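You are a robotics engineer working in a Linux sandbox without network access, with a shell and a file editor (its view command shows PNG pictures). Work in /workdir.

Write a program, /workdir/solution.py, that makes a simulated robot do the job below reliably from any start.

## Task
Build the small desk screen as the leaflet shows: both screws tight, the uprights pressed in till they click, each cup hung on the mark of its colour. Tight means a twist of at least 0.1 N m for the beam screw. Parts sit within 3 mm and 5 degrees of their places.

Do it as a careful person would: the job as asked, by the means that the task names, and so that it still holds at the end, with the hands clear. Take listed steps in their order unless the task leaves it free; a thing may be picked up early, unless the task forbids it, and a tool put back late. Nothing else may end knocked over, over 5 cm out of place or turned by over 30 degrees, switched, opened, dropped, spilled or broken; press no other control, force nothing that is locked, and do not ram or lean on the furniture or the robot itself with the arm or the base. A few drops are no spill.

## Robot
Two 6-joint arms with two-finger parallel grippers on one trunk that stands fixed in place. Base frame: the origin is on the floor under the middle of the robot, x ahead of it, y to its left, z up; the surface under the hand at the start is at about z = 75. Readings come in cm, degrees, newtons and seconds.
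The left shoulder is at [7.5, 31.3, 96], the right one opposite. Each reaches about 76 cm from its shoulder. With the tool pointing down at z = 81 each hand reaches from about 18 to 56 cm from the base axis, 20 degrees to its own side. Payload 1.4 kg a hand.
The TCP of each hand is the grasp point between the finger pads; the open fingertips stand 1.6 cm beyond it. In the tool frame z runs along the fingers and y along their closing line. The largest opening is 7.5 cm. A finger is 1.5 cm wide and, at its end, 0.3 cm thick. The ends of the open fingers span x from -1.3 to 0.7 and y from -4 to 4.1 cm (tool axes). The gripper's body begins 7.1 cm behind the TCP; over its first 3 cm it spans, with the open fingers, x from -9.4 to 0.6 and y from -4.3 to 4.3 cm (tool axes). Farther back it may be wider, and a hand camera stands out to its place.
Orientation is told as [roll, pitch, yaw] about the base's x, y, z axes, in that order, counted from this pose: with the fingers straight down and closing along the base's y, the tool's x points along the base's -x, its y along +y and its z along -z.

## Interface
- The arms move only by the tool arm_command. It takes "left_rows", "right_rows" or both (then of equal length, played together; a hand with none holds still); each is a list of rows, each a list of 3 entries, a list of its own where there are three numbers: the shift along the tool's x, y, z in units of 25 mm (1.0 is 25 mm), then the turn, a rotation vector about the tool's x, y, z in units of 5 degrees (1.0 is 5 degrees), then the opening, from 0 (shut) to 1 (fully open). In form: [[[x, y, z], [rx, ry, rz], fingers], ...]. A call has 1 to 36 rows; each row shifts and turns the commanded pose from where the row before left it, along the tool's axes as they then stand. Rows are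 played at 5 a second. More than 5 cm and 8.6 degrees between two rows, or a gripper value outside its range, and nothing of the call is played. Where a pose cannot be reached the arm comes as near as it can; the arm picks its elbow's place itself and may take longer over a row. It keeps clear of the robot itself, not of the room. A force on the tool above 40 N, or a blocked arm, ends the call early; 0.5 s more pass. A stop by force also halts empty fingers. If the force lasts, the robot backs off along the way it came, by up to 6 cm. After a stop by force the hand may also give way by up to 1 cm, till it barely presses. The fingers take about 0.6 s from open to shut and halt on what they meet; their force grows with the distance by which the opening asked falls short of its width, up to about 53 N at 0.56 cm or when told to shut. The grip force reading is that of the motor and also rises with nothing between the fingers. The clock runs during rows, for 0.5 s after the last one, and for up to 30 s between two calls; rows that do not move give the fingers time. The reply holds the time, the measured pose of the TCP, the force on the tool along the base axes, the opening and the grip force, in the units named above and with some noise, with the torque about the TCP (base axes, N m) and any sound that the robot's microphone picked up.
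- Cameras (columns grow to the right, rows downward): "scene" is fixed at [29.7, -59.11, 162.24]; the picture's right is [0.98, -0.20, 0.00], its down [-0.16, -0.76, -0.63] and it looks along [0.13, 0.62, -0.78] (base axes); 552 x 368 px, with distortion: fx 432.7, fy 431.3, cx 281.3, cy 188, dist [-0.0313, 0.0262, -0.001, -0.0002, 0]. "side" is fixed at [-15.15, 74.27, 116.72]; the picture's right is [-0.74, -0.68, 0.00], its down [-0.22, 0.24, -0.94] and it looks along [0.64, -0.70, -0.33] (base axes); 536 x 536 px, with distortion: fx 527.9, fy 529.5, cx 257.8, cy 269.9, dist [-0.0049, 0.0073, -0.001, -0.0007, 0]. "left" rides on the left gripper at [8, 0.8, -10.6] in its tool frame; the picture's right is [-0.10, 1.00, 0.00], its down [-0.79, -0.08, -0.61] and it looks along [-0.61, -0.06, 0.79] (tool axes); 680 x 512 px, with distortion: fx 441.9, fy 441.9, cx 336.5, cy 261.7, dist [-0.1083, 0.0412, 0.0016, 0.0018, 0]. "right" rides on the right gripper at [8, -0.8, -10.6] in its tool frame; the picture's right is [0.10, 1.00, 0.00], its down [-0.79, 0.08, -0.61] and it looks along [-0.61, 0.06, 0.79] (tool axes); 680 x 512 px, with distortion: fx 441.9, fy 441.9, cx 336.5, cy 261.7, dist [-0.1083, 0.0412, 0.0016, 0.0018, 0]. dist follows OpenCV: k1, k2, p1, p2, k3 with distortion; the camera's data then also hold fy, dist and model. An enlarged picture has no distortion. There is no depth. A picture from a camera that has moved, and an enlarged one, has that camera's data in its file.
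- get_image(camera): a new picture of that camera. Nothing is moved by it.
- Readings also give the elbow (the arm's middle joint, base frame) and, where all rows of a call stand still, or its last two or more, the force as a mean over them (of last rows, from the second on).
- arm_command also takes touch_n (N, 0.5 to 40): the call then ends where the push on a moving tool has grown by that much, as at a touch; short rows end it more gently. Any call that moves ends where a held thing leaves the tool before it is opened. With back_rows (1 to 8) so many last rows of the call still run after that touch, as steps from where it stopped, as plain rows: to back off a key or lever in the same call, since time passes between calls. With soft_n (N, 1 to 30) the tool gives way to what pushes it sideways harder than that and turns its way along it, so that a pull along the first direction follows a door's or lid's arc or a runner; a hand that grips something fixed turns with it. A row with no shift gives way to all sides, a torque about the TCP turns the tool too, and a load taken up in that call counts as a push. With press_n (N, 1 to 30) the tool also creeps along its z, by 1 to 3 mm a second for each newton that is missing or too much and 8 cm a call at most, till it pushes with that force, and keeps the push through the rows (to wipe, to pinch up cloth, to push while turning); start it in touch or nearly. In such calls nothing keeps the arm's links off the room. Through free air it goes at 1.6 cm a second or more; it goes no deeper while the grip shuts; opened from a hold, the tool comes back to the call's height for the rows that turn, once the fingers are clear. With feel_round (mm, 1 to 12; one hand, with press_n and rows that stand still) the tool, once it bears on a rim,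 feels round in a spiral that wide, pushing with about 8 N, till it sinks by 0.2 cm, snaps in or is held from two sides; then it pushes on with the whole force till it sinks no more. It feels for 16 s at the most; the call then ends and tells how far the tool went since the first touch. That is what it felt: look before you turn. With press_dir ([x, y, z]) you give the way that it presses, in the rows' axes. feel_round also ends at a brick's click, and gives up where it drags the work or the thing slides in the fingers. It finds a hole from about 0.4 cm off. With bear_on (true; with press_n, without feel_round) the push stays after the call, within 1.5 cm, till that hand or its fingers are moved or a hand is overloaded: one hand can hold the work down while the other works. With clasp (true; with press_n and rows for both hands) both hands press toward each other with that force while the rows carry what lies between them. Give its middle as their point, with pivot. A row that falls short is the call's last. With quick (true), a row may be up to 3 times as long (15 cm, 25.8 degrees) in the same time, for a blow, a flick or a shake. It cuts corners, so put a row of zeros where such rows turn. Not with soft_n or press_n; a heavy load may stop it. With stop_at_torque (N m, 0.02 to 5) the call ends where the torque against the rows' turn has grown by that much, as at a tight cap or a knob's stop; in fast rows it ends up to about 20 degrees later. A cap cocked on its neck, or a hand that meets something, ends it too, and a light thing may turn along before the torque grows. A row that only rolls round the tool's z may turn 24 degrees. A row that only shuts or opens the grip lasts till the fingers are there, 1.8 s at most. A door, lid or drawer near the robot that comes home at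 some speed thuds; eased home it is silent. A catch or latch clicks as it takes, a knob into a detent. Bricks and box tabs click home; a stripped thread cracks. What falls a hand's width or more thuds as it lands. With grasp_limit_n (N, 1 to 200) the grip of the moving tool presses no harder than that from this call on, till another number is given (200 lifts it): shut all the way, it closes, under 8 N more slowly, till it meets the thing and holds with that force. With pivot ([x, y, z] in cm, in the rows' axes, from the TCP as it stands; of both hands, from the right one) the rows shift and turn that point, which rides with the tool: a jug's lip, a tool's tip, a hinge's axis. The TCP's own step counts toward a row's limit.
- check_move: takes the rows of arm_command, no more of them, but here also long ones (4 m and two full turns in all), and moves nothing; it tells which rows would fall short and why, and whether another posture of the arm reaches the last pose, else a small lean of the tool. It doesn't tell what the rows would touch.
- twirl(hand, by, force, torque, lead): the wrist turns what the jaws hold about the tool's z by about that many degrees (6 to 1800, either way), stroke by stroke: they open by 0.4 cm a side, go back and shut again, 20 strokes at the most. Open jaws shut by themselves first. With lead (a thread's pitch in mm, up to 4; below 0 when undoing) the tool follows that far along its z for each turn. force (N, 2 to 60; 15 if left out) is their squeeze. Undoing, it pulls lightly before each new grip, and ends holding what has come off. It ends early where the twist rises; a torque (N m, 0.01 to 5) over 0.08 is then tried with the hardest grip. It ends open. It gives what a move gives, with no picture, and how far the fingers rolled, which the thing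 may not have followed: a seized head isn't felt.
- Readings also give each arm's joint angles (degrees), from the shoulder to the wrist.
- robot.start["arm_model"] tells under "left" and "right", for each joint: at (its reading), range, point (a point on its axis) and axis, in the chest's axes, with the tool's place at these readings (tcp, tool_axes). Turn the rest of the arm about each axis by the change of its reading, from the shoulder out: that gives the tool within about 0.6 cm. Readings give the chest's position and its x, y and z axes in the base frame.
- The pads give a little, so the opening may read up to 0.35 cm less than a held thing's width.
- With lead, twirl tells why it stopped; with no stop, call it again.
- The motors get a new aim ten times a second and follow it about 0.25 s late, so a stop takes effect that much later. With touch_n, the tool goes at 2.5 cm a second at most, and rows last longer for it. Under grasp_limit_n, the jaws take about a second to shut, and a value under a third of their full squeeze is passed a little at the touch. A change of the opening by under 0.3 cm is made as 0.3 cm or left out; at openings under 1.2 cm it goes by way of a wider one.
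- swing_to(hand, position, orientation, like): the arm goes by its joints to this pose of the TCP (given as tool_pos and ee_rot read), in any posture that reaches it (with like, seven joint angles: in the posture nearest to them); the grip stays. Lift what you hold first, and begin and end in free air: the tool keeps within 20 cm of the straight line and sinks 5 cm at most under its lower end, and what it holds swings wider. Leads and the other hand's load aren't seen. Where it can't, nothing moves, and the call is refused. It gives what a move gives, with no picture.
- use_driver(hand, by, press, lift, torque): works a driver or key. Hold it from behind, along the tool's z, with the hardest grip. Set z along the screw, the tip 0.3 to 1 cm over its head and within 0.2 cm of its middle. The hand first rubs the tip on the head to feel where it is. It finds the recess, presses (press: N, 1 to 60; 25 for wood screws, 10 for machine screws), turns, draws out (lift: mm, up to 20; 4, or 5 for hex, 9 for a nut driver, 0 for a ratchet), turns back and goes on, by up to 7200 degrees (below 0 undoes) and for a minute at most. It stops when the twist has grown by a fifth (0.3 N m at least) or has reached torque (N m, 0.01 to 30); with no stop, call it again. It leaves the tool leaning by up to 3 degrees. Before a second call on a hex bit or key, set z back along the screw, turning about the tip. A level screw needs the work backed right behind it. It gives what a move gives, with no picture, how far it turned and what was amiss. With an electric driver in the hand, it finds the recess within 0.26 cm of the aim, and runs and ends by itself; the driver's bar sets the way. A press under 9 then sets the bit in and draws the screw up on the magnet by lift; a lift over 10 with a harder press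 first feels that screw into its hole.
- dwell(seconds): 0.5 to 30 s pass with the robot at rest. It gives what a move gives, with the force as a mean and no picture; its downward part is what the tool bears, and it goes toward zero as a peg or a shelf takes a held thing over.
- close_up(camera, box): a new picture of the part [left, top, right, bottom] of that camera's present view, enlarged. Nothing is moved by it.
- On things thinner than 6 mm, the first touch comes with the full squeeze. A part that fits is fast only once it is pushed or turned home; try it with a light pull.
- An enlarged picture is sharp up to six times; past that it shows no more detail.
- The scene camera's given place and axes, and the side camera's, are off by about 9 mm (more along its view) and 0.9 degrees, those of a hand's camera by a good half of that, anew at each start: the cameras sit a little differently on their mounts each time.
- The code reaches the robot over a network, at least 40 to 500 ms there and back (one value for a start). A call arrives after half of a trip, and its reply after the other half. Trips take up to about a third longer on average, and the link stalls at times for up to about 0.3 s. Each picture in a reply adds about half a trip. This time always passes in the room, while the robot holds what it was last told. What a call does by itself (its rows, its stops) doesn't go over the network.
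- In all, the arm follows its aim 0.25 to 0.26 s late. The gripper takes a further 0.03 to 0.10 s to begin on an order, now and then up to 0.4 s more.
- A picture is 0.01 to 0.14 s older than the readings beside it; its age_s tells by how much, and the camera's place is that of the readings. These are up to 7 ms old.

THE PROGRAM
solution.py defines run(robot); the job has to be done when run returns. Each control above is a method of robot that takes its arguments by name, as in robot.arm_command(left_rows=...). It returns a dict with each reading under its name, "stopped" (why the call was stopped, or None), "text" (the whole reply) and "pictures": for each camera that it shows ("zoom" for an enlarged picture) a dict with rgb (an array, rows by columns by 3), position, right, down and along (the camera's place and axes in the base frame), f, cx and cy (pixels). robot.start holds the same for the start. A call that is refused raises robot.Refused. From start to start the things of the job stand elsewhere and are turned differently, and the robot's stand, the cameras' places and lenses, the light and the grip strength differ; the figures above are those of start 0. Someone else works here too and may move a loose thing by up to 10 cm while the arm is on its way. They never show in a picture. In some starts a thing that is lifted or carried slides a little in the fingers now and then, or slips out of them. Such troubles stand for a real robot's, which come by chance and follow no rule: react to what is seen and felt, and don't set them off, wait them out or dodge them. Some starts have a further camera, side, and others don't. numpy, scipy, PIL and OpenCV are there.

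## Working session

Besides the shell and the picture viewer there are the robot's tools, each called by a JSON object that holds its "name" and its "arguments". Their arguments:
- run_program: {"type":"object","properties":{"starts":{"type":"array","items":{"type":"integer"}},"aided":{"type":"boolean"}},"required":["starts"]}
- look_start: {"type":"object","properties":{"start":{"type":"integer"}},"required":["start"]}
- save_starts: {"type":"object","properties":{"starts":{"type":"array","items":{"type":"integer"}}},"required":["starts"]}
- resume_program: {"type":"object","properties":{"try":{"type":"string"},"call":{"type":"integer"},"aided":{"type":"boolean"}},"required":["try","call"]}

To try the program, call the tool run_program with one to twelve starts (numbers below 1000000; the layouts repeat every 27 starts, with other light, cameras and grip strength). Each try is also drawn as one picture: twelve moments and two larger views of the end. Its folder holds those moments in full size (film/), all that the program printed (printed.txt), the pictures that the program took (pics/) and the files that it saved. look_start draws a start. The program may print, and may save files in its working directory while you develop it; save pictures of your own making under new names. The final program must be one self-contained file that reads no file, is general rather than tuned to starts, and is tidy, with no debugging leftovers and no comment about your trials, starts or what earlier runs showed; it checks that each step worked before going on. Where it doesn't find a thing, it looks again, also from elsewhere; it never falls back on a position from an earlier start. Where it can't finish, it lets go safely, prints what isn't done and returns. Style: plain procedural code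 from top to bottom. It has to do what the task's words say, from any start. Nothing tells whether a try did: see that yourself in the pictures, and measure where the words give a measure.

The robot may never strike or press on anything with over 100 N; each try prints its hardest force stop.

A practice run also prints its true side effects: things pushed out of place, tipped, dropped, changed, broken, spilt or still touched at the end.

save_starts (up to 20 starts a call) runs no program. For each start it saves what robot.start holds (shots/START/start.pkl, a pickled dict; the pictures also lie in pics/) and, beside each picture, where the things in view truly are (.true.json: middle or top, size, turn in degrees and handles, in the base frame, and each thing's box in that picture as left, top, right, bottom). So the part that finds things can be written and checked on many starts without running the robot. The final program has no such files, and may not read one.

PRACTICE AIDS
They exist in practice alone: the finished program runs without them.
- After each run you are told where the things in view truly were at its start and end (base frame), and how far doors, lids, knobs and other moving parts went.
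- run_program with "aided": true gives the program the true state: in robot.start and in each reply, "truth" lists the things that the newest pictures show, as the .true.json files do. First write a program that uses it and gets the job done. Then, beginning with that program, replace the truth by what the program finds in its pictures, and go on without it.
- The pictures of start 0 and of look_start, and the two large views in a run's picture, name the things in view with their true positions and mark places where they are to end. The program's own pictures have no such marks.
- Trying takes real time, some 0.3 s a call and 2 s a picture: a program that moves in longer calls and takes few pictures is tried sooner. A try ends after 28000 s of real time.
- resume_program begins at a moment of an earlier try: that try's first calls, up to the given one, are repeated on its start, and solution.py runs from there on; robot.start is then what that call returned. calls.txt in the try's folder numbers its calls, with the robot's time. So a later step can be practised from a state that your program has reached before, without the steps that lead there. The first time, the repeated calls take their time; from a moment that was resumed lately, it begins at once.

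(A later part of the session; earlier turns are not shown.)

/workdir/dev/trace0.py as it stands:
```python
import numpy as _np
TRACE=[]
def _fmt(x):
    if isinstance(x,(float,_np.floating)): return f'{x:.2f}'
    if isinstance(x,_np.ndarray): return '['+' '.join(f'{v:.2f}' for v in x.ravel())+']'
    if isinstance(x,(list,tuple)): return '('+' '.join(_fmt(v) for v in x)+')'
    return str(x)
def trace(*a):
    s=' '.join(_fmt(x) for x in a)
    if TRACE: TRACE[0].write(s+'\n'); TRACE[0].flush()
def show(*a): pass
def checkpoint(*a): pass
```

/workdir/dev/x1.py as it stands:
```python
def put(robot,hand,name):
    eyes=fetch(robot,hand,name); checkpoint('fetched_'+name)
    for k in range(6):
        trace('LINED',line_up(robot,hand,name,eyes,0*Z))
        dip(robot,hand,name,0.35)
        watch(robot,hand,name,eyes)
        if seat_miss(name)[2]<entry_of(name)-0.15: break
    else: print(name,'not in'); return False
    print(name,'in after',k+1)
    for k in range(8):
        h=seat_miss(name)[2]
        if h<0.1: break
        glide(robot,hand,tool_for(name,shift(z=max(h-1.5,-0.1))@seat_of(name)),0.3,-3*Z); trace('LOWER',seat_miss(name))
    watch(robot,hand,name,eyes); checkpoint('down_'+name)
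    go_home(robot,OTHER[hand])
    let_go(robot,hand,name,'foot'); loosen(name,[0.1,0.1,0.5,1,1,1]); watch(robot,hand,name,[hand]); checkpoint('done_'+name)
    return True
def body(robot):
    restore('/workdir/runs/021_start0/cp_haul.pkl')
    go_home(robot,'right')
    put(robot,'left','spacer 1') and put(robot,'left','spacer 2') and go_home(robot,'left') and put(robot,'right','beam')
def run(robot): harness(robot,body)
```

```bash
cd /workdir; grep -v "follow\|SHOW\|pulse" runs/023*/trace.txt | sed 's/ sd .*//' | awk '/settle/{n++; last=$0; next} {if(n){print last, n; n=0} print}' | cut -c1-150
```

```text
  travel right [-35.00 0.00 105.00 65.00 0.00 0.00] corners 2
  track right 26 miss [0.09 -0.04 -0.64 0.40 0.00 0.10]
  grasp left spacer 1 merit 7.45 8.00 8.00 at [-0.56 -0.10 2.83] lean 45.00 5.20
  travel left [-0.74 70.90 38.36 24.90 11.30 11.66] corners 3
  track left 29 miss [0.18 -0.83 0.54 -0.39 0.10 -0.16]
  is there spacer 1 0.99 0.88
  track left 6 miss [0.06 -0.05 0.06 0.57 0.13 0.07]
  is there spacer 1 0.91 0.62
  track left 3 miss [0.18 -0.28 -0.49 1.00 -0.34 -0.18]
   settle left [0.08 0.03 -0.04 -0.27 -0.21 0.07] 4
  gripped spacer 1 5.10 5.20 [-0.16 -0.04 0.02 0.29 0.11 -0.09]
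  track left 5 miss [-0.00 1.11 -0.13 0.20 0.03 -0.01] spacer 1 [0.00 -0.46 -0.28 -0.50 0.06 0.00]
  track left 6 miss [-0.03 1.05 0.38 0.09 -0.01 -0.01] spacer 1 [0.00 -0.46 -0.28 -0.48 0.07 -0.00]
  in hand spacer 1 [-0.19 -0.02 -0.02 0.68 0.30 0.15] 5.10
  travel left [-14.16 47.45 72.51 65.33 -45.87 -98.28] corners 3
  track left 37 miss [0.06 -0.11 -0.29 0.45 0.90 0.27] spacer 1 [0.00 -0.30 -0.16 0.05 -0.32 -0.00]
  viewpoint right [46.49 9.79 80.08] 13 [31.61 -5.59 95.02] 1.28 1.00
  travel right [21.01 38.43 113.26 7.50 53.27 -83.64] corners 2
  track right 26 miss [0.01 -0.43 0.24 0.10 -0.66 -0.04]
  watch left spacer 1 0.98 [-0.39 -0.12 6.06 -0.82 0.46 0.17]
  watch right spacer 1 0.74 [-0.29 -0.06 6.02 -0.79 0.35 -2.14]
  track left 5 miss [0.04 0.94 -0.58 0.33 0.76 -0.41] spacer 1 [0.00 -0.30 -0.16 0.03 -0.32 -0.00]
CHECKPOINT fetched_spacer 1 call 192 t 363.40 cpu 2.87
   settle left [0.01 0.01 0.08 -0.12 0.16 0.44] 12
  watch left spacer 1 0.98 [-0.15 0.06 4.18 0.19 -0.07 -0.59]
  watch right spacer 1 0.66 [-0.07 0.11 4.14 0.25 -0.16 -1.58]
LINED True
   dip 0.20 [-0.06 0.11 4.13 0.24 -0.17 -1.58]
   dip 0.60 [-0.04 0.07 4.00 0.09 -0.27 -1.58]
   dip 1.00 [-0.01 0.01 3.63 -0.17 -0.47 -1.56]
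  watch left spacer 1 0.97 [-0.02 -0.03 3.62 -0.25 -0.44 -1.72]
  watch right spacer 1 0.72 [0.03 0.01 3.60 -0.24 -0.45 -2.78]
  track left 6 miss [0.08 0.83 0.52 -1.09 0.28 -0.51] spacer 1 [0.00 -0.30 -0.16 0.00 -0.33 -0.00]
LOWER [-0.05 -0.09 1.31 0.05 0.18 -0.33]
  track left 6 miss [-0.00 -0.54 0.88 -0.71 0.09 -0.33] spacer 1 [0.00 -0.30 -0.16 -0.01 -0.33 -0.01]
LOWER [-0.04 -0.13 -0.12 0.23 0.33 -0.01]
  watch left spacer 1 0.99 [-0.15 -0.05 -0.00 0.45 0.56 -0.23]
  watch right spacer 1 0.89 [-0.08 -0.01 -0.02 0.43 0.53 -1.31]
CHECKPOINT down_spacer 1 call 220 t 385.00 cpu 5.33
  travel right [-35.00 0.00 105.00 65.00 0.00 0.00] corners 2
  track right 25 miss [-0.03 -0.31 0.21 -0.29 0.29 0.01]
  track left 8 miss [0.05 0.53 -0.09 -0.03 -0.01 -0.05]
  watch left spacer 1 0.94 [-0.09 -0.12 0.01 -0.06 0.07 -4.08]
CHECKPOINT done_spacer 1 call 227 t 398.50 cpu 5.84
  grasp left spacer 2 merit 9.12 8.00 8.00 at [-0.17 -0.29 2.62] lean 25.00 5.20
  travel left [4.82 65.08 42.29 49.41 12.43 28.84] corners 4
  track left 30 miss [-0.03 -0.70 -0.11 0.18 -0.15 -0.45]
  is there spacer 2 0.97 0.88
  track left 6 miss [-0.10 -0.79 0.38 0.18 -0.14 -0.18]
  is there spacer 2 0.91 0.76
  track left 5 miss [-0.09 -0.56 0.18 0.08 -0.17 -0.21]
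   settle left [-0.01 -0.02 -0.05 0.43 -0.07 -0.07] 8
  gripped spacer 2 5.08 5.20 [0.03 0.03 0.04 -0.46 0.13 0.09]
  track left 5 miss [0.02 0.90 0.69 -0.06 0.01 -0.02] spacer 2 [0.00 -0.39 -0.22 -0.20 0.06 -0.00]
  track left 6 miss [-0.01 1.14 -0.08 -0.16 -0.01 0.00] spacer 2 [0.00 -0.39 -0.22 -0.18 0.06 -0.00]
  in hand spacer 2 [-0.03 -0.05 0.13 -0.79 -0.05 -0.08] 5.08
  travel left [-50.32 23.51 108.64 23.30 -13.23 -26.97] corners 3
  track left 38 miss [0.15 0.40 0.25 -0.01 0.32 0.17] spacer 2 [0.00 -0.28 -0.20 -0.23 -0.06 -0.00]
  viewpoint right [31.09 -2.92 80.07] 1 [25.99 -25.19 97.56] 1.30 1.00
  travel right [-12.69 36.58 135.41 40.32 74.69 -53.18] corners 2
  track right 20 miss [-0.02 0.15 0.06 0.17 -0.89 0.08]
  watch left spacer 2 0.95 [-0.36 -0.36 5.49 -0.91 0.60 0.56]
  watch right spacer 2 0.59 [-0.35 -0.31 5.47 -0.81 0.50 -0.04]
  track left 4 miss [0.06 -0.12 -0.04 0.56 0.34 -0.08] spacer 2 [0.00 -0.28 -0.20 -0.24 -0.06 -0.00]
CHECKPOINT fetched_spacer 2 call 255 t 449.10 cpu 8.03
   settle left [0.03 0.02 0.07 0.06 0.23 0.53] 8
  watch left spacer 2 0.96 [-0.08 0.08 4.16 -0.07 0.02 -0.67]
  watch right spacer 2 0.65 [-0.07 0.09 4.15 -0.02 -0.03 -0.66]
   settle left [-0.02 0.01 0.09 0.03 0.31 0.76] 2
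  watch left spacer 2 0.96 [0.14 0.07 4.18 -0.06 -0.41 -0.87]
  watch right spacer 2 0.67 [0.14 0.08 4.17 -0.02 -0.45 -0.86]
   settle left [-0.02 -0.00 0.09 -0.02 0.11 0.89] 2
  watch left spacer 2 0.95 [-0.08 0.10 4.16 0.02 0.12 -0.88]
  watch right spacer 2 0.68 [-0.08 0.12 4.16 0.06 0.08 -0.85]
   settle left [-0.03 -0.00 0.09 0.00 0.30 0.70] 3
  watch left spacer 2 0.95 [-0.01 0.10 4.16 -0.02 -0.13 -0.76]
  watch right spacer 2 0.69 [-0.01 0.10 4.16 0.02 -0.17 -0.76]
LINED True
   dip 0.20 [-0.02 0.06 4.06 -0.13 -0.16 -0.74]
   dip 0.60 [-0.06 -0.13 3.53 -0.86 -0.09 -0.68]
  watch left spacer 2 0.96 [-0.05 -0.18 3.49 -0.98 -0.05 -0.72]
  watch right spacer 2 0.67 [-0.04 -0.17 3.47 -0.95 -0.10 -0.72]
  track left 7 miss [-0.12 0.54 0.38 -0.53 0.26 -0.03] spacer 2 [0.00 -0.28 -0.19 -0.24 -0.06 -0.00]
LOWER [-0.04 -0.18 1.53 -0.32 0.21 -0.10]
  track left 7 miss [0.03 0.10 -0.04 0.35 0.02 -0.10] spacer 2 [0.00 -0.28 -0.18 -0.24 -0.07 0.00]
LOWER [-0.06 -0.15 -0.05 -0.39 0.13 0.06]
  watch left spacer 2 0.91 [-0.06 -0.12 0.02 -0.27 0.17 0.05]
  watch right spacer 2 0.80 [-0.04 -0.08 0.00 -0.22 0.15 -0.08]
CHECKPOINT down_spacer 2 call 294 t 473.10 cpu 12.58
  travel right [-35.00 0.00 105.00 65.00 0.00 0.00] corners 2
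  track right 20 miss [-0.11 -0.03 -0.01 0.22 0.39 0.01]
  track left 15 miss [0.06 0.19 -0.21 -0.07 -0.07 -0.06]
  watch left spacer 2 0.99 [-0.05 -0.07 -0.02 -0.45 0.42 0.93]
CHECKPOINT done_spacer 2 call 301 t 488.00 cpu 13.10
  travel left [35.00 0.00 105.00 65.00 0.00 0.00] corners 2
  track left 25 miss [0.08 -0.04 -0.04 -0.01 -0.12 -0.23]
  grasp right beam merit 10.87 8.00 8.00 at [0.00 0.00 2.06] lean 5.00 4.00
  travel right [-4.44 31.39 104.11 46.80 8.00 92.59] corners 2
  track right 19 miss [0.03 -0.40 -0.12 -0.13 -0.28 -0.18]
  is there beam 1.00 0.48
  track right 5 miss [0.04 -0.28 0.30 0.03 -0.32 0.09]
  is there beam 0.96 0.44
  track right 4 miss [0.06 -0.04 0.08 0.09 -0.07 0.01]
   settle right [0.01 0.03 0.05 -0.09 -0.00 0.07] 3
  gripped beam 3.97 4.00 [-0.01 -0.03 -0.05 0.09 0.00 -0.07]
  track right 5 miss [-0.00 0.67 -0.33 0.10 -0.01 0.03] beam [0.00 -0.25 -0.14 0.04 -0.07 -0.01]
  track right 6 miss [-0.02 0.61 -0.47 0.20 -0.00 -0.01] beam [0.00 -0.25 -0.14 0.04 -0.07 -0.01]
  in hand beam [-0.04 -0.00 -0.13 0.51 -0.52 -0.06] 3.97
  travel right [43.72 57.75 50.35 68.25 3.72 -6.13] corners 3
  track right 39 miss [-0.06 -0.82 0.35 -0.06 0.38 0.14] beam [0.00 -0.32 -0.16 0.09 0.07 -0.01]
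  viewpoint left [38.78 3.46 80.08] 27 [23.36 33.18 104.60] 1.71 1.00
  travel left [36.31 26.67 129.75 78.52 -48.71 23.98] corners 2
  track left 13 miss [-0.13 -0.11 0.36 -0.35 0.63 -0.17]
  watch right beam 0.99 [0.03 -0.08 3.53 -0.95 0.51 0.18]
  watch left beam 0.90 [0.10 -0.11 3.51 -1.55 0.67 0.15]
  track right 6 miss [-0.06 -0.46 -0.09 0.27 0.35 0.05] beam [0.00 -0.32 -0.16 0.11 0.05 -0.01]
CHECKPOINT fetched_beam call 326 t 537.60 cpu 16.11
   settle right [0.04 -0.01 0.06 -0.12 -0.03 0.07] 8
  watch right beam 0.99 [-0.11 0.14 1.22 0.15 -0.04 -0.26]
  watch left beam 0.93 [-0.10 0.12 1.17 0.12 -0.01 -0.26]
   settle right [0.00 -0.04 0.07 0.35 0.06 -0.03] 2
  watch right beam 0.99 [-0.09 0.00 1.20 -0.38 -0.07 0.10]
  watch left beam 0.95 [-0.09 -0.01 1.17 -0.42 -0.12 0.15]
LINED True
   dip 0.20 [-0.08 0.02 1.16 -0.44 -0.13 0.13]
   dip 0.60 [-0.04 0.01 1.10 -0.50 -0.27 0.13]
   dip 1.00 [0.01 0.01 0.94 -0.48 -0.46 0.13]
   dip 1.50 [0.10 0.02 0.63 -0.50 -0.80 0.11]
  watch right beam 0.99 [0.13 0.01 0.61 -0.51 -0.84 0.16]
  watch left beam 0.96 [0.11 -0.01 0.56 -0.44 -0.78 0.17]
  track right 4 miss [0.10 0.24 -0.60 0.40 0.23 0.02] beam [0.00 -0.32 -0.16 0.11 0.05 -0.01]
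LOWER [-0.07 0.02 -0.01 -0.35 -0.04 0.05]
  watch right beam 0.99 [-0.07 0.01 0.02 -0.39 -0.04 0.01]
  watch left beam 0.95 [-0.07 -0.00 -0.02 -0.36 -0.03 0.03]
CHECKPOINT down_beam call 359 t 559.10 cpu 19.97
  travel left [35.00 0.00 105.00 65.00 0.00 0.00] corners 2
  track left 13 miss [0.13 -0.40 0.14 0.04 -0.31 0.33]
  track right 8 miss [-0.11 0.45 0.16 -0.13 0.02 0.05]
  watch right beam 0.99 [0.05 0.02 0.08 -0.48 -0.05 -0.01]
CHECKPOINT done_beam call 366 t 571.80 cpu 20.49
END calls 366 t 571.80 cpu 20.49
```

```bash
cd /workdir/dev; ls; wc -l geo.py shapes.py see.py kin.py parts.py belief.py find.py move.py plan.py look.py survey.py grasp.py handle.py haul.py mate.py x1.py devrun.py trace0.py mk.py; cat mk.py
```

```text
belief.py
devlib.py
devrun.py
e1.py
find.py
fing.pkl
geo.py
grasp.py
handle.py
haul.py
kin.pkl
kin.py
lay.py
look.py
map.py
mate.py
mk.py
mont.py
move.py
off.py
old
ortho.py
parts.py
plan.py
see.py
shapes.py
survey.py
t1.py
t10.py
t2.py
t3.py
t4.py
t5.py
t6.py
t7.py
t8.py
t9.py
trace0.py
x1.py
x2.py
  100 geo.py
   93 shapes.py
  175 see.py
  107 kin.py
  118 parts.py
  165 belief.py
  209 find.py
  140 move.py
  117 plan.py
   67 look.py
   72 survey.py
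   87 grasp.py
   88 handle.py
  121 haul.py
  106 mate.py
   22 x1.py
   59 devrun.py
   12 trace0.py
   12 mk.py
 1870 total
import sys,re
MODS='geo shapes see kin parts belief find move plan look survey grasp handle haul mate'.split()
args=sys.argv[1:]
final='--final' in args
args=[a for a in args if a!='--final']
out=''
for f in ([] if final else ['trace0'])+MODS+args:
    s=open('/workdir/dev/'+f+'.py').read()
    s=re.sub(r'(?m)^from \w+ import \*\n','',s)
    if final: s=re.sub(r'(?m)^.*#dbg\n','',s)
    out+=('\n\n' if out else '')+s
open('/workdir/solution.py','w').write(out)
```

```bash
cd /workdir/dev; cat geo.py shapes.py parts.py
```

```text
from trace0 import *
from itertools import product

import cv2
import numpy as np
from scipy.sparse.csgraph import dijkstra
from scipy.spatial import ConvexHull
from scipy.spatial.transform import Rotation

# ---------------------------------------------------------------- geometry (cm, degrees)

HANDS = ("left", "right")
SIDE = {"left": 1, "right": -1}
OTHER = {"left": "right", "right": "left"}
TABLE = 75.0
X, Y, Z = np.eye(3)
DOWN = np.diag([-1.0, 1.0, -1.0])


def unit(v):
    return v / (np.linalg.norm(v, axis=-1, keepdims=True) + 1e-12)


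def turn(axis, degrees):
    return cv2.Rodrigues(np.asarray(axis, float) * np.radians(degrees))[0]


def turn_vector(R):
    """The rotation vector of R, in degrees."""
    v = np.array([R[2, 1] - R[1, 2], R[0, 2] - R[2, 0], R[1, 0] - R[0, 1]]) / 2
    sine, cosine = np.linalg.norm(v), (np.trace(R) - 1) / 2
    if cosine < -0.99:
        return np.degrees(cv2.Rodrigues(np.ascontiguousarray(R))[0].ravel())
    return unit(v) * np.degrees(np.arctan2(sine, cosine))


def pose(R=np.eye(3), p=(0, 0, 0)):
    T = np.eye(4)
    T[:3, :3], T[:3, 3] = R, p
    return T


def shift(x=0.0, y=0.0, z=0.0):
    return pose(p=(x, y, z))


def spin(axis, degrees):
    return pose(turn(axis, degrees))


def flat_pose(x, y, yaw, z=TABLE):
    return pose(turn(Z, yaw), (x, y, z))


def flat_poses(places):
    """The poses of any number of places (x, y, yaw)."""
    T, angle = np.zeros(places.shape[:-1] + (4, 4)) + np.eye(4), np.radians(places[..., 2])
    T[..., 0, 0], T[..., 0, 1], T[..., 1, 0], T[..., 1, 1] = np.cos(angle), -np.sin(angle), np.sin(angle), np.cos(angle)
    T[..., :2, 3] = places[..., :2]
    return T


def inverse(T):
    return pose(T[:3, :3].T, -T[:3, :3].T @ T[:3, 3])


def apply(T, points):
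    return np.asarray(points, float) @ T[:3, :3].T + T[:3, 3]


def nudge(v):
    """The pose of a small motion: three shifts, then a rotation vector."""
    return pose(turn(v[3:], 1.0), v[:3])


def gap(A, B):
    """The small motion, in A's axes, that leads from A to B."""
    D = inverse(A) @ B
    return np.r_[D[:3, 3], turn_vector(D[:3, :3])]


def carry_over(T):
    """The matrix that tells a small motion of frame T in the axes that T is given in."""
    R, p = T[:3, :3], T[:3, 3]
    A = np.zeros((6, 6))
    A[:3, :3] = A[3:, 3:] = R
    A[:3, 3:] = np.radians(np.cross(p, R.T).T)
    return A


def yaw_of(T):
    return np.degrees(np.arctan2(T[1, 0], T[0, 0]))


def tilt_of(T):
    return np.degrees(np.arccos(np.clip(T[2, 2], -1, 1)))


def wrap(degrees, period=360.0):
    return (degrees + period / 2) % period - period / 2
from geo import *
# ---------------------------------------------------------------- outlines of things
# An outline is a table of edge points: core point, tangent, the normals of the two faces that
# meet there, the rounding radius, a weight and the point's number along its edge.

STEP = 0.1


def edge_rows(points, tangent, first, second, radius, weight):
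    rows = np.zeros((len(points), 15))
    rows[:, 3:6], rows[:, 6:9], rows[:, 9:12] = tangent, first, second
    rows[:, 0:3] = points - radius * (rows[:, 6:9] + rows[:, 9:12])
    rows[:, 12], rows[:, 13], rows[:, 14] = radius, weight, np.arange(len(points)) - len(points) // 2
    return rows


def line(a, b, first=Z, second=Z, radius=0.0, weight=1.0):
    a, b = np.array(a, float), np.array(b, float)
    length = np.linalg.norm(b - a)
    half = max(0, int((length / 2 - radius - 0.06) / STEP))
    along = length / 2 + STEP * np.arange(-half, half + 1)
    return edge_rows(a + along[:, None] * unit(b - a), unit(b - a), first, second, radius, weight)


def ring(centre, size, face=Z, hole=False, radius=0.0, weight=1.0, arc=(0, 360)):
    count = max(4, int(max(48 / 360, np.radians(size) / STEP) * (arc[1] - arc[0])))
    angle = np.radians(arc[0] + (np.arange(count) + 0.5) / count * (arc[1] - arc[0]))
    out = np.c_[np.cos(angle), np.sin(angle), 0 * angle]
    return edge_rows(centre + size * out, np.cross(Z, out), face, -out if hole else out, radius, weight)


def rod(x, y, size, low, high, weight=1.0):
    rows = line((x, y, low), (x, y, high), 0 * Z, 0 * Z, 0.0, weight)
    rows[:, 12] = size
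    return np.vstack([rows, rows * np.r_[np.ones(12), -1, 1, 1]])


def block_edges(low, high, radius=0.0, base=1.0):
    ends, rows = np.array([low, high], float), []
    for axis in range(3):
        u, v = (axis + 1) % 3, (axis + 2) % 3
        for i, j in ((0, 0), (0, 1), (1, 0), (1, 1)):
            a, b = ends.copy()
            a[u] = b[u] = ends[i, u]
            a[v] = b[v] = ends[j, v]
            weight = base if axis != 2 and a[2] == low[2] else 1.0
            rows.append(line(a, b, np.eye(3)[u] * (2 * i - 1), np.eye(3)[v] * (2 * j - 1), radius, weight))
    return np.vstack(rows)


def rounded_rim(x, y, corner, z, face=Z, radius=0.0, weight=1.0, hole=False):
    """The rim of a rectangle with round corners that spans the ranges x and y at height z."""
    rows, out = [], -1 if hole else 1
    for i, sign in enumerate((-1, 1)):
        rows.append(line((x[0] + corner, y[i], z), (x[1] - corner, y[i], z), face, out * sign * Y, radius, weight))
        rows.append(line((x[i], y[0] + corner, z), (x[i], y[1] - corner, z), face, out * sign * X, radius, weight))
    if corner > 0.3:
        for k, (i, j) in enumerate(((1, 1), (0, 1), (0, 0), (1, 0))):
            centre = np.array([x[i] + corner * (1 - 2 * i), y[j] + corner * (1 - 2 * j), z])
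            rows.append(ring(centre, corner, face, hole, radius, weight, (90 * k, 90 * k + 90)))
    return np.vstack(rows)


def box(low, high, cuts=()):
    """A convex solid: a box, from which planes may cut something off."""
    return np.array(low, float), np.array(high, float), np.reshape(cuts, (-1, 4))


def drum(x, y, size, low, high):
    out = np.array([turn(Z, 22.5 * k)[0] for k in range(16)])
    return box((x - size, y - size, low), (x + size, y + size, high), np.c_[out, -out @ (x, y, 0) - 0.98 * size])


def hull(points, swell):
    cuts = np.unique(ConvexHull(points).equations.round(4), axis=0) - [0, 0, 0, swell]
    return box(points.min(0) - swell, points.max(0) + swell, cuts)


def solid_distance(points, low, high, cuts):
    beyond = np.maximum(low - points, points - high)
    distance = np.linalg.norm(np.maximum(beyond, 0), axis=-1) + np.minimum(beyond.max(-1), 0)
    return np.maximum(distance, (points @ cuts[:, :3].T + cuts[:, 3]).max(-1)) if len(cuts) else distance


def patch(colour, low, high, weight=1.0):
    """Points spread through a box that should all show one colour."""
    spread = (np.arange(1, 17)[:, None] * [0.618034, 0.414214, 0.732051]) % 1
    return colour, np.array(low) + spread * (np.array(high) - low), weight


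def shape(solids, edges, patches=(), period=360):
    """A thing's solids, outline and colours; it looks the same after a turn by period (0: any turn)."""
    return {"solids": solids, "edges": np.vstack(edges), "patches": patches, "period": period}
from kin import *
# ---------------------------------------------------------------- the parts of the kit
# Each part has its origin in the middle of the face that it rests on; long parts lie along x.
# The screen's front is on the foot's -y side, and a cup's hook points along the cup's +y.

STUD, POST, MARK = 10.0, 17.2, 10.5
CUPS = {"pen": (2.3, 3.35, 8.9), "clip": (2.5, 3.35, 5.4), "note": (2.9, 3.15, 6.9)}
HOOK = 2.67
SPACERS, SCREWS, UPRIGHTS = ("spacer 1", "spacer 2"), ("screw 1", "screw 2"), ("upright 1", "upright 2")
SLATS = ("brown slat", "beige slat", "teal slat")
FITTINGS = {"screw 1": (7.26, -1.5, 3), "screw 2": (3.26, -1.5, 3), "upright 1": (-0.26, 1.5, 3), "upright 2": (-6.26, 1.5, 3)}


def end_patches(colour, near, far, half, z):
    """Patches on the top of a long part: one all along it and one at each end."""
    return [patch(colour, (a, -half, z), (b, half, z)) for a, b in ((-far, far), (-far, -near), (near, far))]


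def foot_shape():
    mark = [(-1.36, -2.64, 0.8), (1.36, -2.64, 0.8), (0, -4.6, 0.8)]
    edges = [rounded_rim((-17, 17), (-5.04, 5.04), 1.57, 0.8, Z, 0.2), rounded_rim((-17, 17), (-5.04, 5.04), 1.57, 0, -Z, 0.2, 0.3)]
    edges += [line(mark[i], mark[i - 1]) for i in range(3)]
    for x in (-STUD, STUD):
        edges += [rod(x, 0, 0.6, 0.8, 4.7, 0.5), ring((x, 0, 4.8), 0.6, radius=0.1), ring((x, 0, 4.8), 0.25, hole=True)]
    patches = [patch("dark", (-16, -4, 0.8), (16, 4, 0.8)), patch("yellow", (-0.3, -3.7, 0.8), (0.3, -3.0, 0.8), 0.2)]
    return shape([box((-17, -5, 0), (17, 5, 0.8))] + [drum(x, 0, 0.6, 0, 4.8) for x in (-STUD, STUD)], edges, patches)


def spacer_shape():
    edges = [ring((0, 0, 3), 2.6), ring((0, 0, 0), 2.6, -Z, radius=0.2, weight=0.5), rod(0, 0, 2.6, 0, 3)]
    return shape([drum(0, 0, 2.6, 0, 3)], edges, [patch("white", (-1.7, -1.7, 3), (1.7, 1.7, 3))], 0)


def beam_shape():
    low, high = (-19, -2, 0), (19, 2, 2.4)
    holes = [ring((s * x, 0, 2.4), size, hole=True) for s in (-1, 1) for x, size in ((POST, 0.705), (STUD, 0.32))]
    return shape([box(low, high)], [block_edges(low, high, 0.025, 0.4)] + holes, end_patches("grey", 11, 16, 1.5, 2.4), 180)


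def screw_shape():
    edges = [ring((0, 0, 0.4), 0.55, radius=0.12), ring((0, 0, 0), 0.55, -Z), rod(0, 0, 0.55, 0, 0.3), rod(0, 0, 0.29, -2, 0)]
    return shape([drum(0, 0, 0.55, 0, 0.4), drum(0, 0, 0.29, -2, 0)], edges, [patch("grey", (-0.3, -0.3, 0.4), (0.3, 0.3, 0.4))], 0)


def upright_shape():
    flanges = [((-1.4, -1.025, 0), (1.4, -0.655, 14)), ((-1.4, 0.655, 0), (1.4, 1.025, 14))]
    solids = [box(*flange) for flange in flanges] + [box((-0.45, -0.7, 0), (0.45, 0.7, 14)), box((-1.4, -1, 0), (1.4, 1, 0.8)),
                                                      drum(0, 0, 0.4, 14, 15.1), drum(0, 0, 0.67, -2, 0)]
    edges = [block_edges(*flange, 0.02) for flange in flanges]
    edges += [rod(0, 0, 0.405, 14.1, 14.95), ring((0, 0, 15.1), 0.405, radius=0.2), rod(0, 0, 0.675, -2, 0)]
    return shape(solids, edges, [patch("slate", (-0.5, 0, 1), (0.5, 0, 13))], 180)


def slat_shape(colour):
    low, high = (-16.68, -0.6, 0), (16.68, 0.6, 4.4)
    return shape([box(low, high)], [block_edges(low, high, 0.11, 0.6)], end_patches(colour, 13.5, 16.3, 0.15, 4.4), 180)


def rail_shape():
    low, high = (-19, -1.1, 0), (19, 1.1, 1.4)
    edges = [block_edges(low, high, 0.0, 0.4)] + [ring((x, 0, 1.4), 0.466, hole=True) for x in (-POST, POST)]
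    edges += [line((x + side, -1.1, 1.4), (x + side, 1.1, 1.4)) for x in (-MARK, 0, MARK) for side in (-2.2, 2.2)]
    patches = [patch(colour, (x - 1.7, -0.7, 1.4), (x + 1.7, 0.7, 1.4)) for colour, x in (("blue", -MARK), ("yellow", 0), ("red", MARK))]
    return shape([box(low, high)], edges, patches)


def cup_shape(name, colour):
    half, length, top = CUPS[name]
    back, rim = length - HOOK, top - 0.4
    plate, lip = ((-1.5, back - 0.25, top - 0.25), (1.5, length, top)), ((-1.5, length - 0.25, top - 2), (1.5, length, top))
    edges = [rounded_rim((-half, half), (-length, back), 0.57, rim, Z, 0.05),
             rounded_rim((0.3 - half, half - 0.3), (0.3 - length, back - 0.3), 0.4, rim, Z, 0.05, 0.5, True),
             rounded_rim((-half, half), (-length, back), 0.57, 0, -Z, 0.37, 0.4)]
    edges += [line((s * half, y, 0), (s * half, y, rim), s * X, out, 0.57) for s in (-1, 1) for y, out in ((-length, -Y), (back, Y))]
    for low, high in (plate, lip):
        rows = block_edges(low, high, 0.02)
        seam = (abs(rows[:, 1] - length + 0.25) < 0.05) & (rows[:, 2] > top - 0.1) & (abs(rows[:, 3]) > 0.9)
        edges.append(rows[~seam])
    solids = [box(*plate), box(*lip), box((0.3 - half, 0.3 - length, 0), (half - 0.3, back - 0.3, 0.4))]
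    solids += [box((0.4 - half, y, 0), (half - 0.4, y + 0.28, rim)) for y in (-length, back - 0.28)]
    solids += [box((x, 0.4 - length, 0), (x + 0.28, back - 0.4, rim)) for x in (-half, half - 0.28)]
    return shape(solids, edges, [patch(colour, (0.8 - half, 0.8 - length, 1), (half - 0.8, back - 0.8, rim)),
                                 patch(colour, (-1, back, top), (1, length - 0.4, top), 0.5)])


def block_shape():
    low, high = (-9.26, -4.02, 0), (9.26, 4.02, 2.2)
    return shape([box(low, high)], [block_edges(low, high, 0.05, 0.4)], end_patches("wood", 7.9, 8.8, 3.5, 2.2), 180)


def full_block_shape():
    """The block with its fittings standing in it."""
    whole = block_shape()
    for name, offset in FITTINGS.items():
        part = upright_shape() if name in UPRIGHTS else screw_shape()
        whole["edges"] = np.vstack([whole["edges"], part["edges"] + np.r_[offset, np.zeros(12)]])
        whole["solids"] += [box(low + offset, high + offset) for low, high, _ in part["solids"]]
    patches = [patch("wood", (1.5, -3.5, 2.2), (8.8, 3.5, 2.2))]
    patches += [patch("slate", np.add(FITTINGS[name], (-0.5, 0, 2)), np.add(FITTINGS[name], (0.5, 0, 12)), 0.5) for name in UPRIGHTS]
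    return shape(whole["solids"], [whole["edges"]], patches)


SHAPES = {"foot": foot_shape(), "beam": beam_shape(), "rail": rail_shape(), "block": block_shape(), "full block": full_block_shape(),
          "pen": cup_shape("pen", "blue"), "clip": cup_shape("clip", "yellow"), "note": cup_shape("note", "red"),
          "teal slat": slat_shape("teal"), "brown slat": slat_shape("brown"), "beige slat": slat_shape("beige"),
          "upright 1": upright_shape(), "upright 2": upright_shape(), "spacer 1": spacer_shape(), "spacer 2": spacer_shape(),
          "screw 1": screw_shape(), "screw 2": screw_shape()}
REST = [box((-10, -5.5, -0.6), (10, 5.5, 0))] + [box((x - 0.9, -5.5, 0), (x + 0.9, 5.5, 1.4)) for x in (-9, 9)]

# Where each part belongs, in the foot's axes.
SEATS = {"spacer 1": shift(-STUD, 0, 0.8), "spacer 2": shift(STUD, 0, 0.8), "beam": shift(z=3.8),
         "screw 1": shift(-STUD, 0, 6.2), "screw 2": shift(STUD, 0, 6.2), "upright 1": shift(-POST, 0, 6.2), "upright 2": shift(POST, 0, 6.2),
         "brown slat": shift(z=7), "beige slat": shift(z=11.4), "teal slat": shift(z=15.8), "rail": shift(z=20.2)}
SEATS.update({name: shift(x, 1.46 - CUPS[name][1], 21.85 - CUPS[name][2]) for name, x in (("pen", -MARK), ("clip", 0), ("note", MARK))})


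def kind_of(name):
    return "slat" if name in SLATS else "cup" if name in CUPS else name.split()[0]
```

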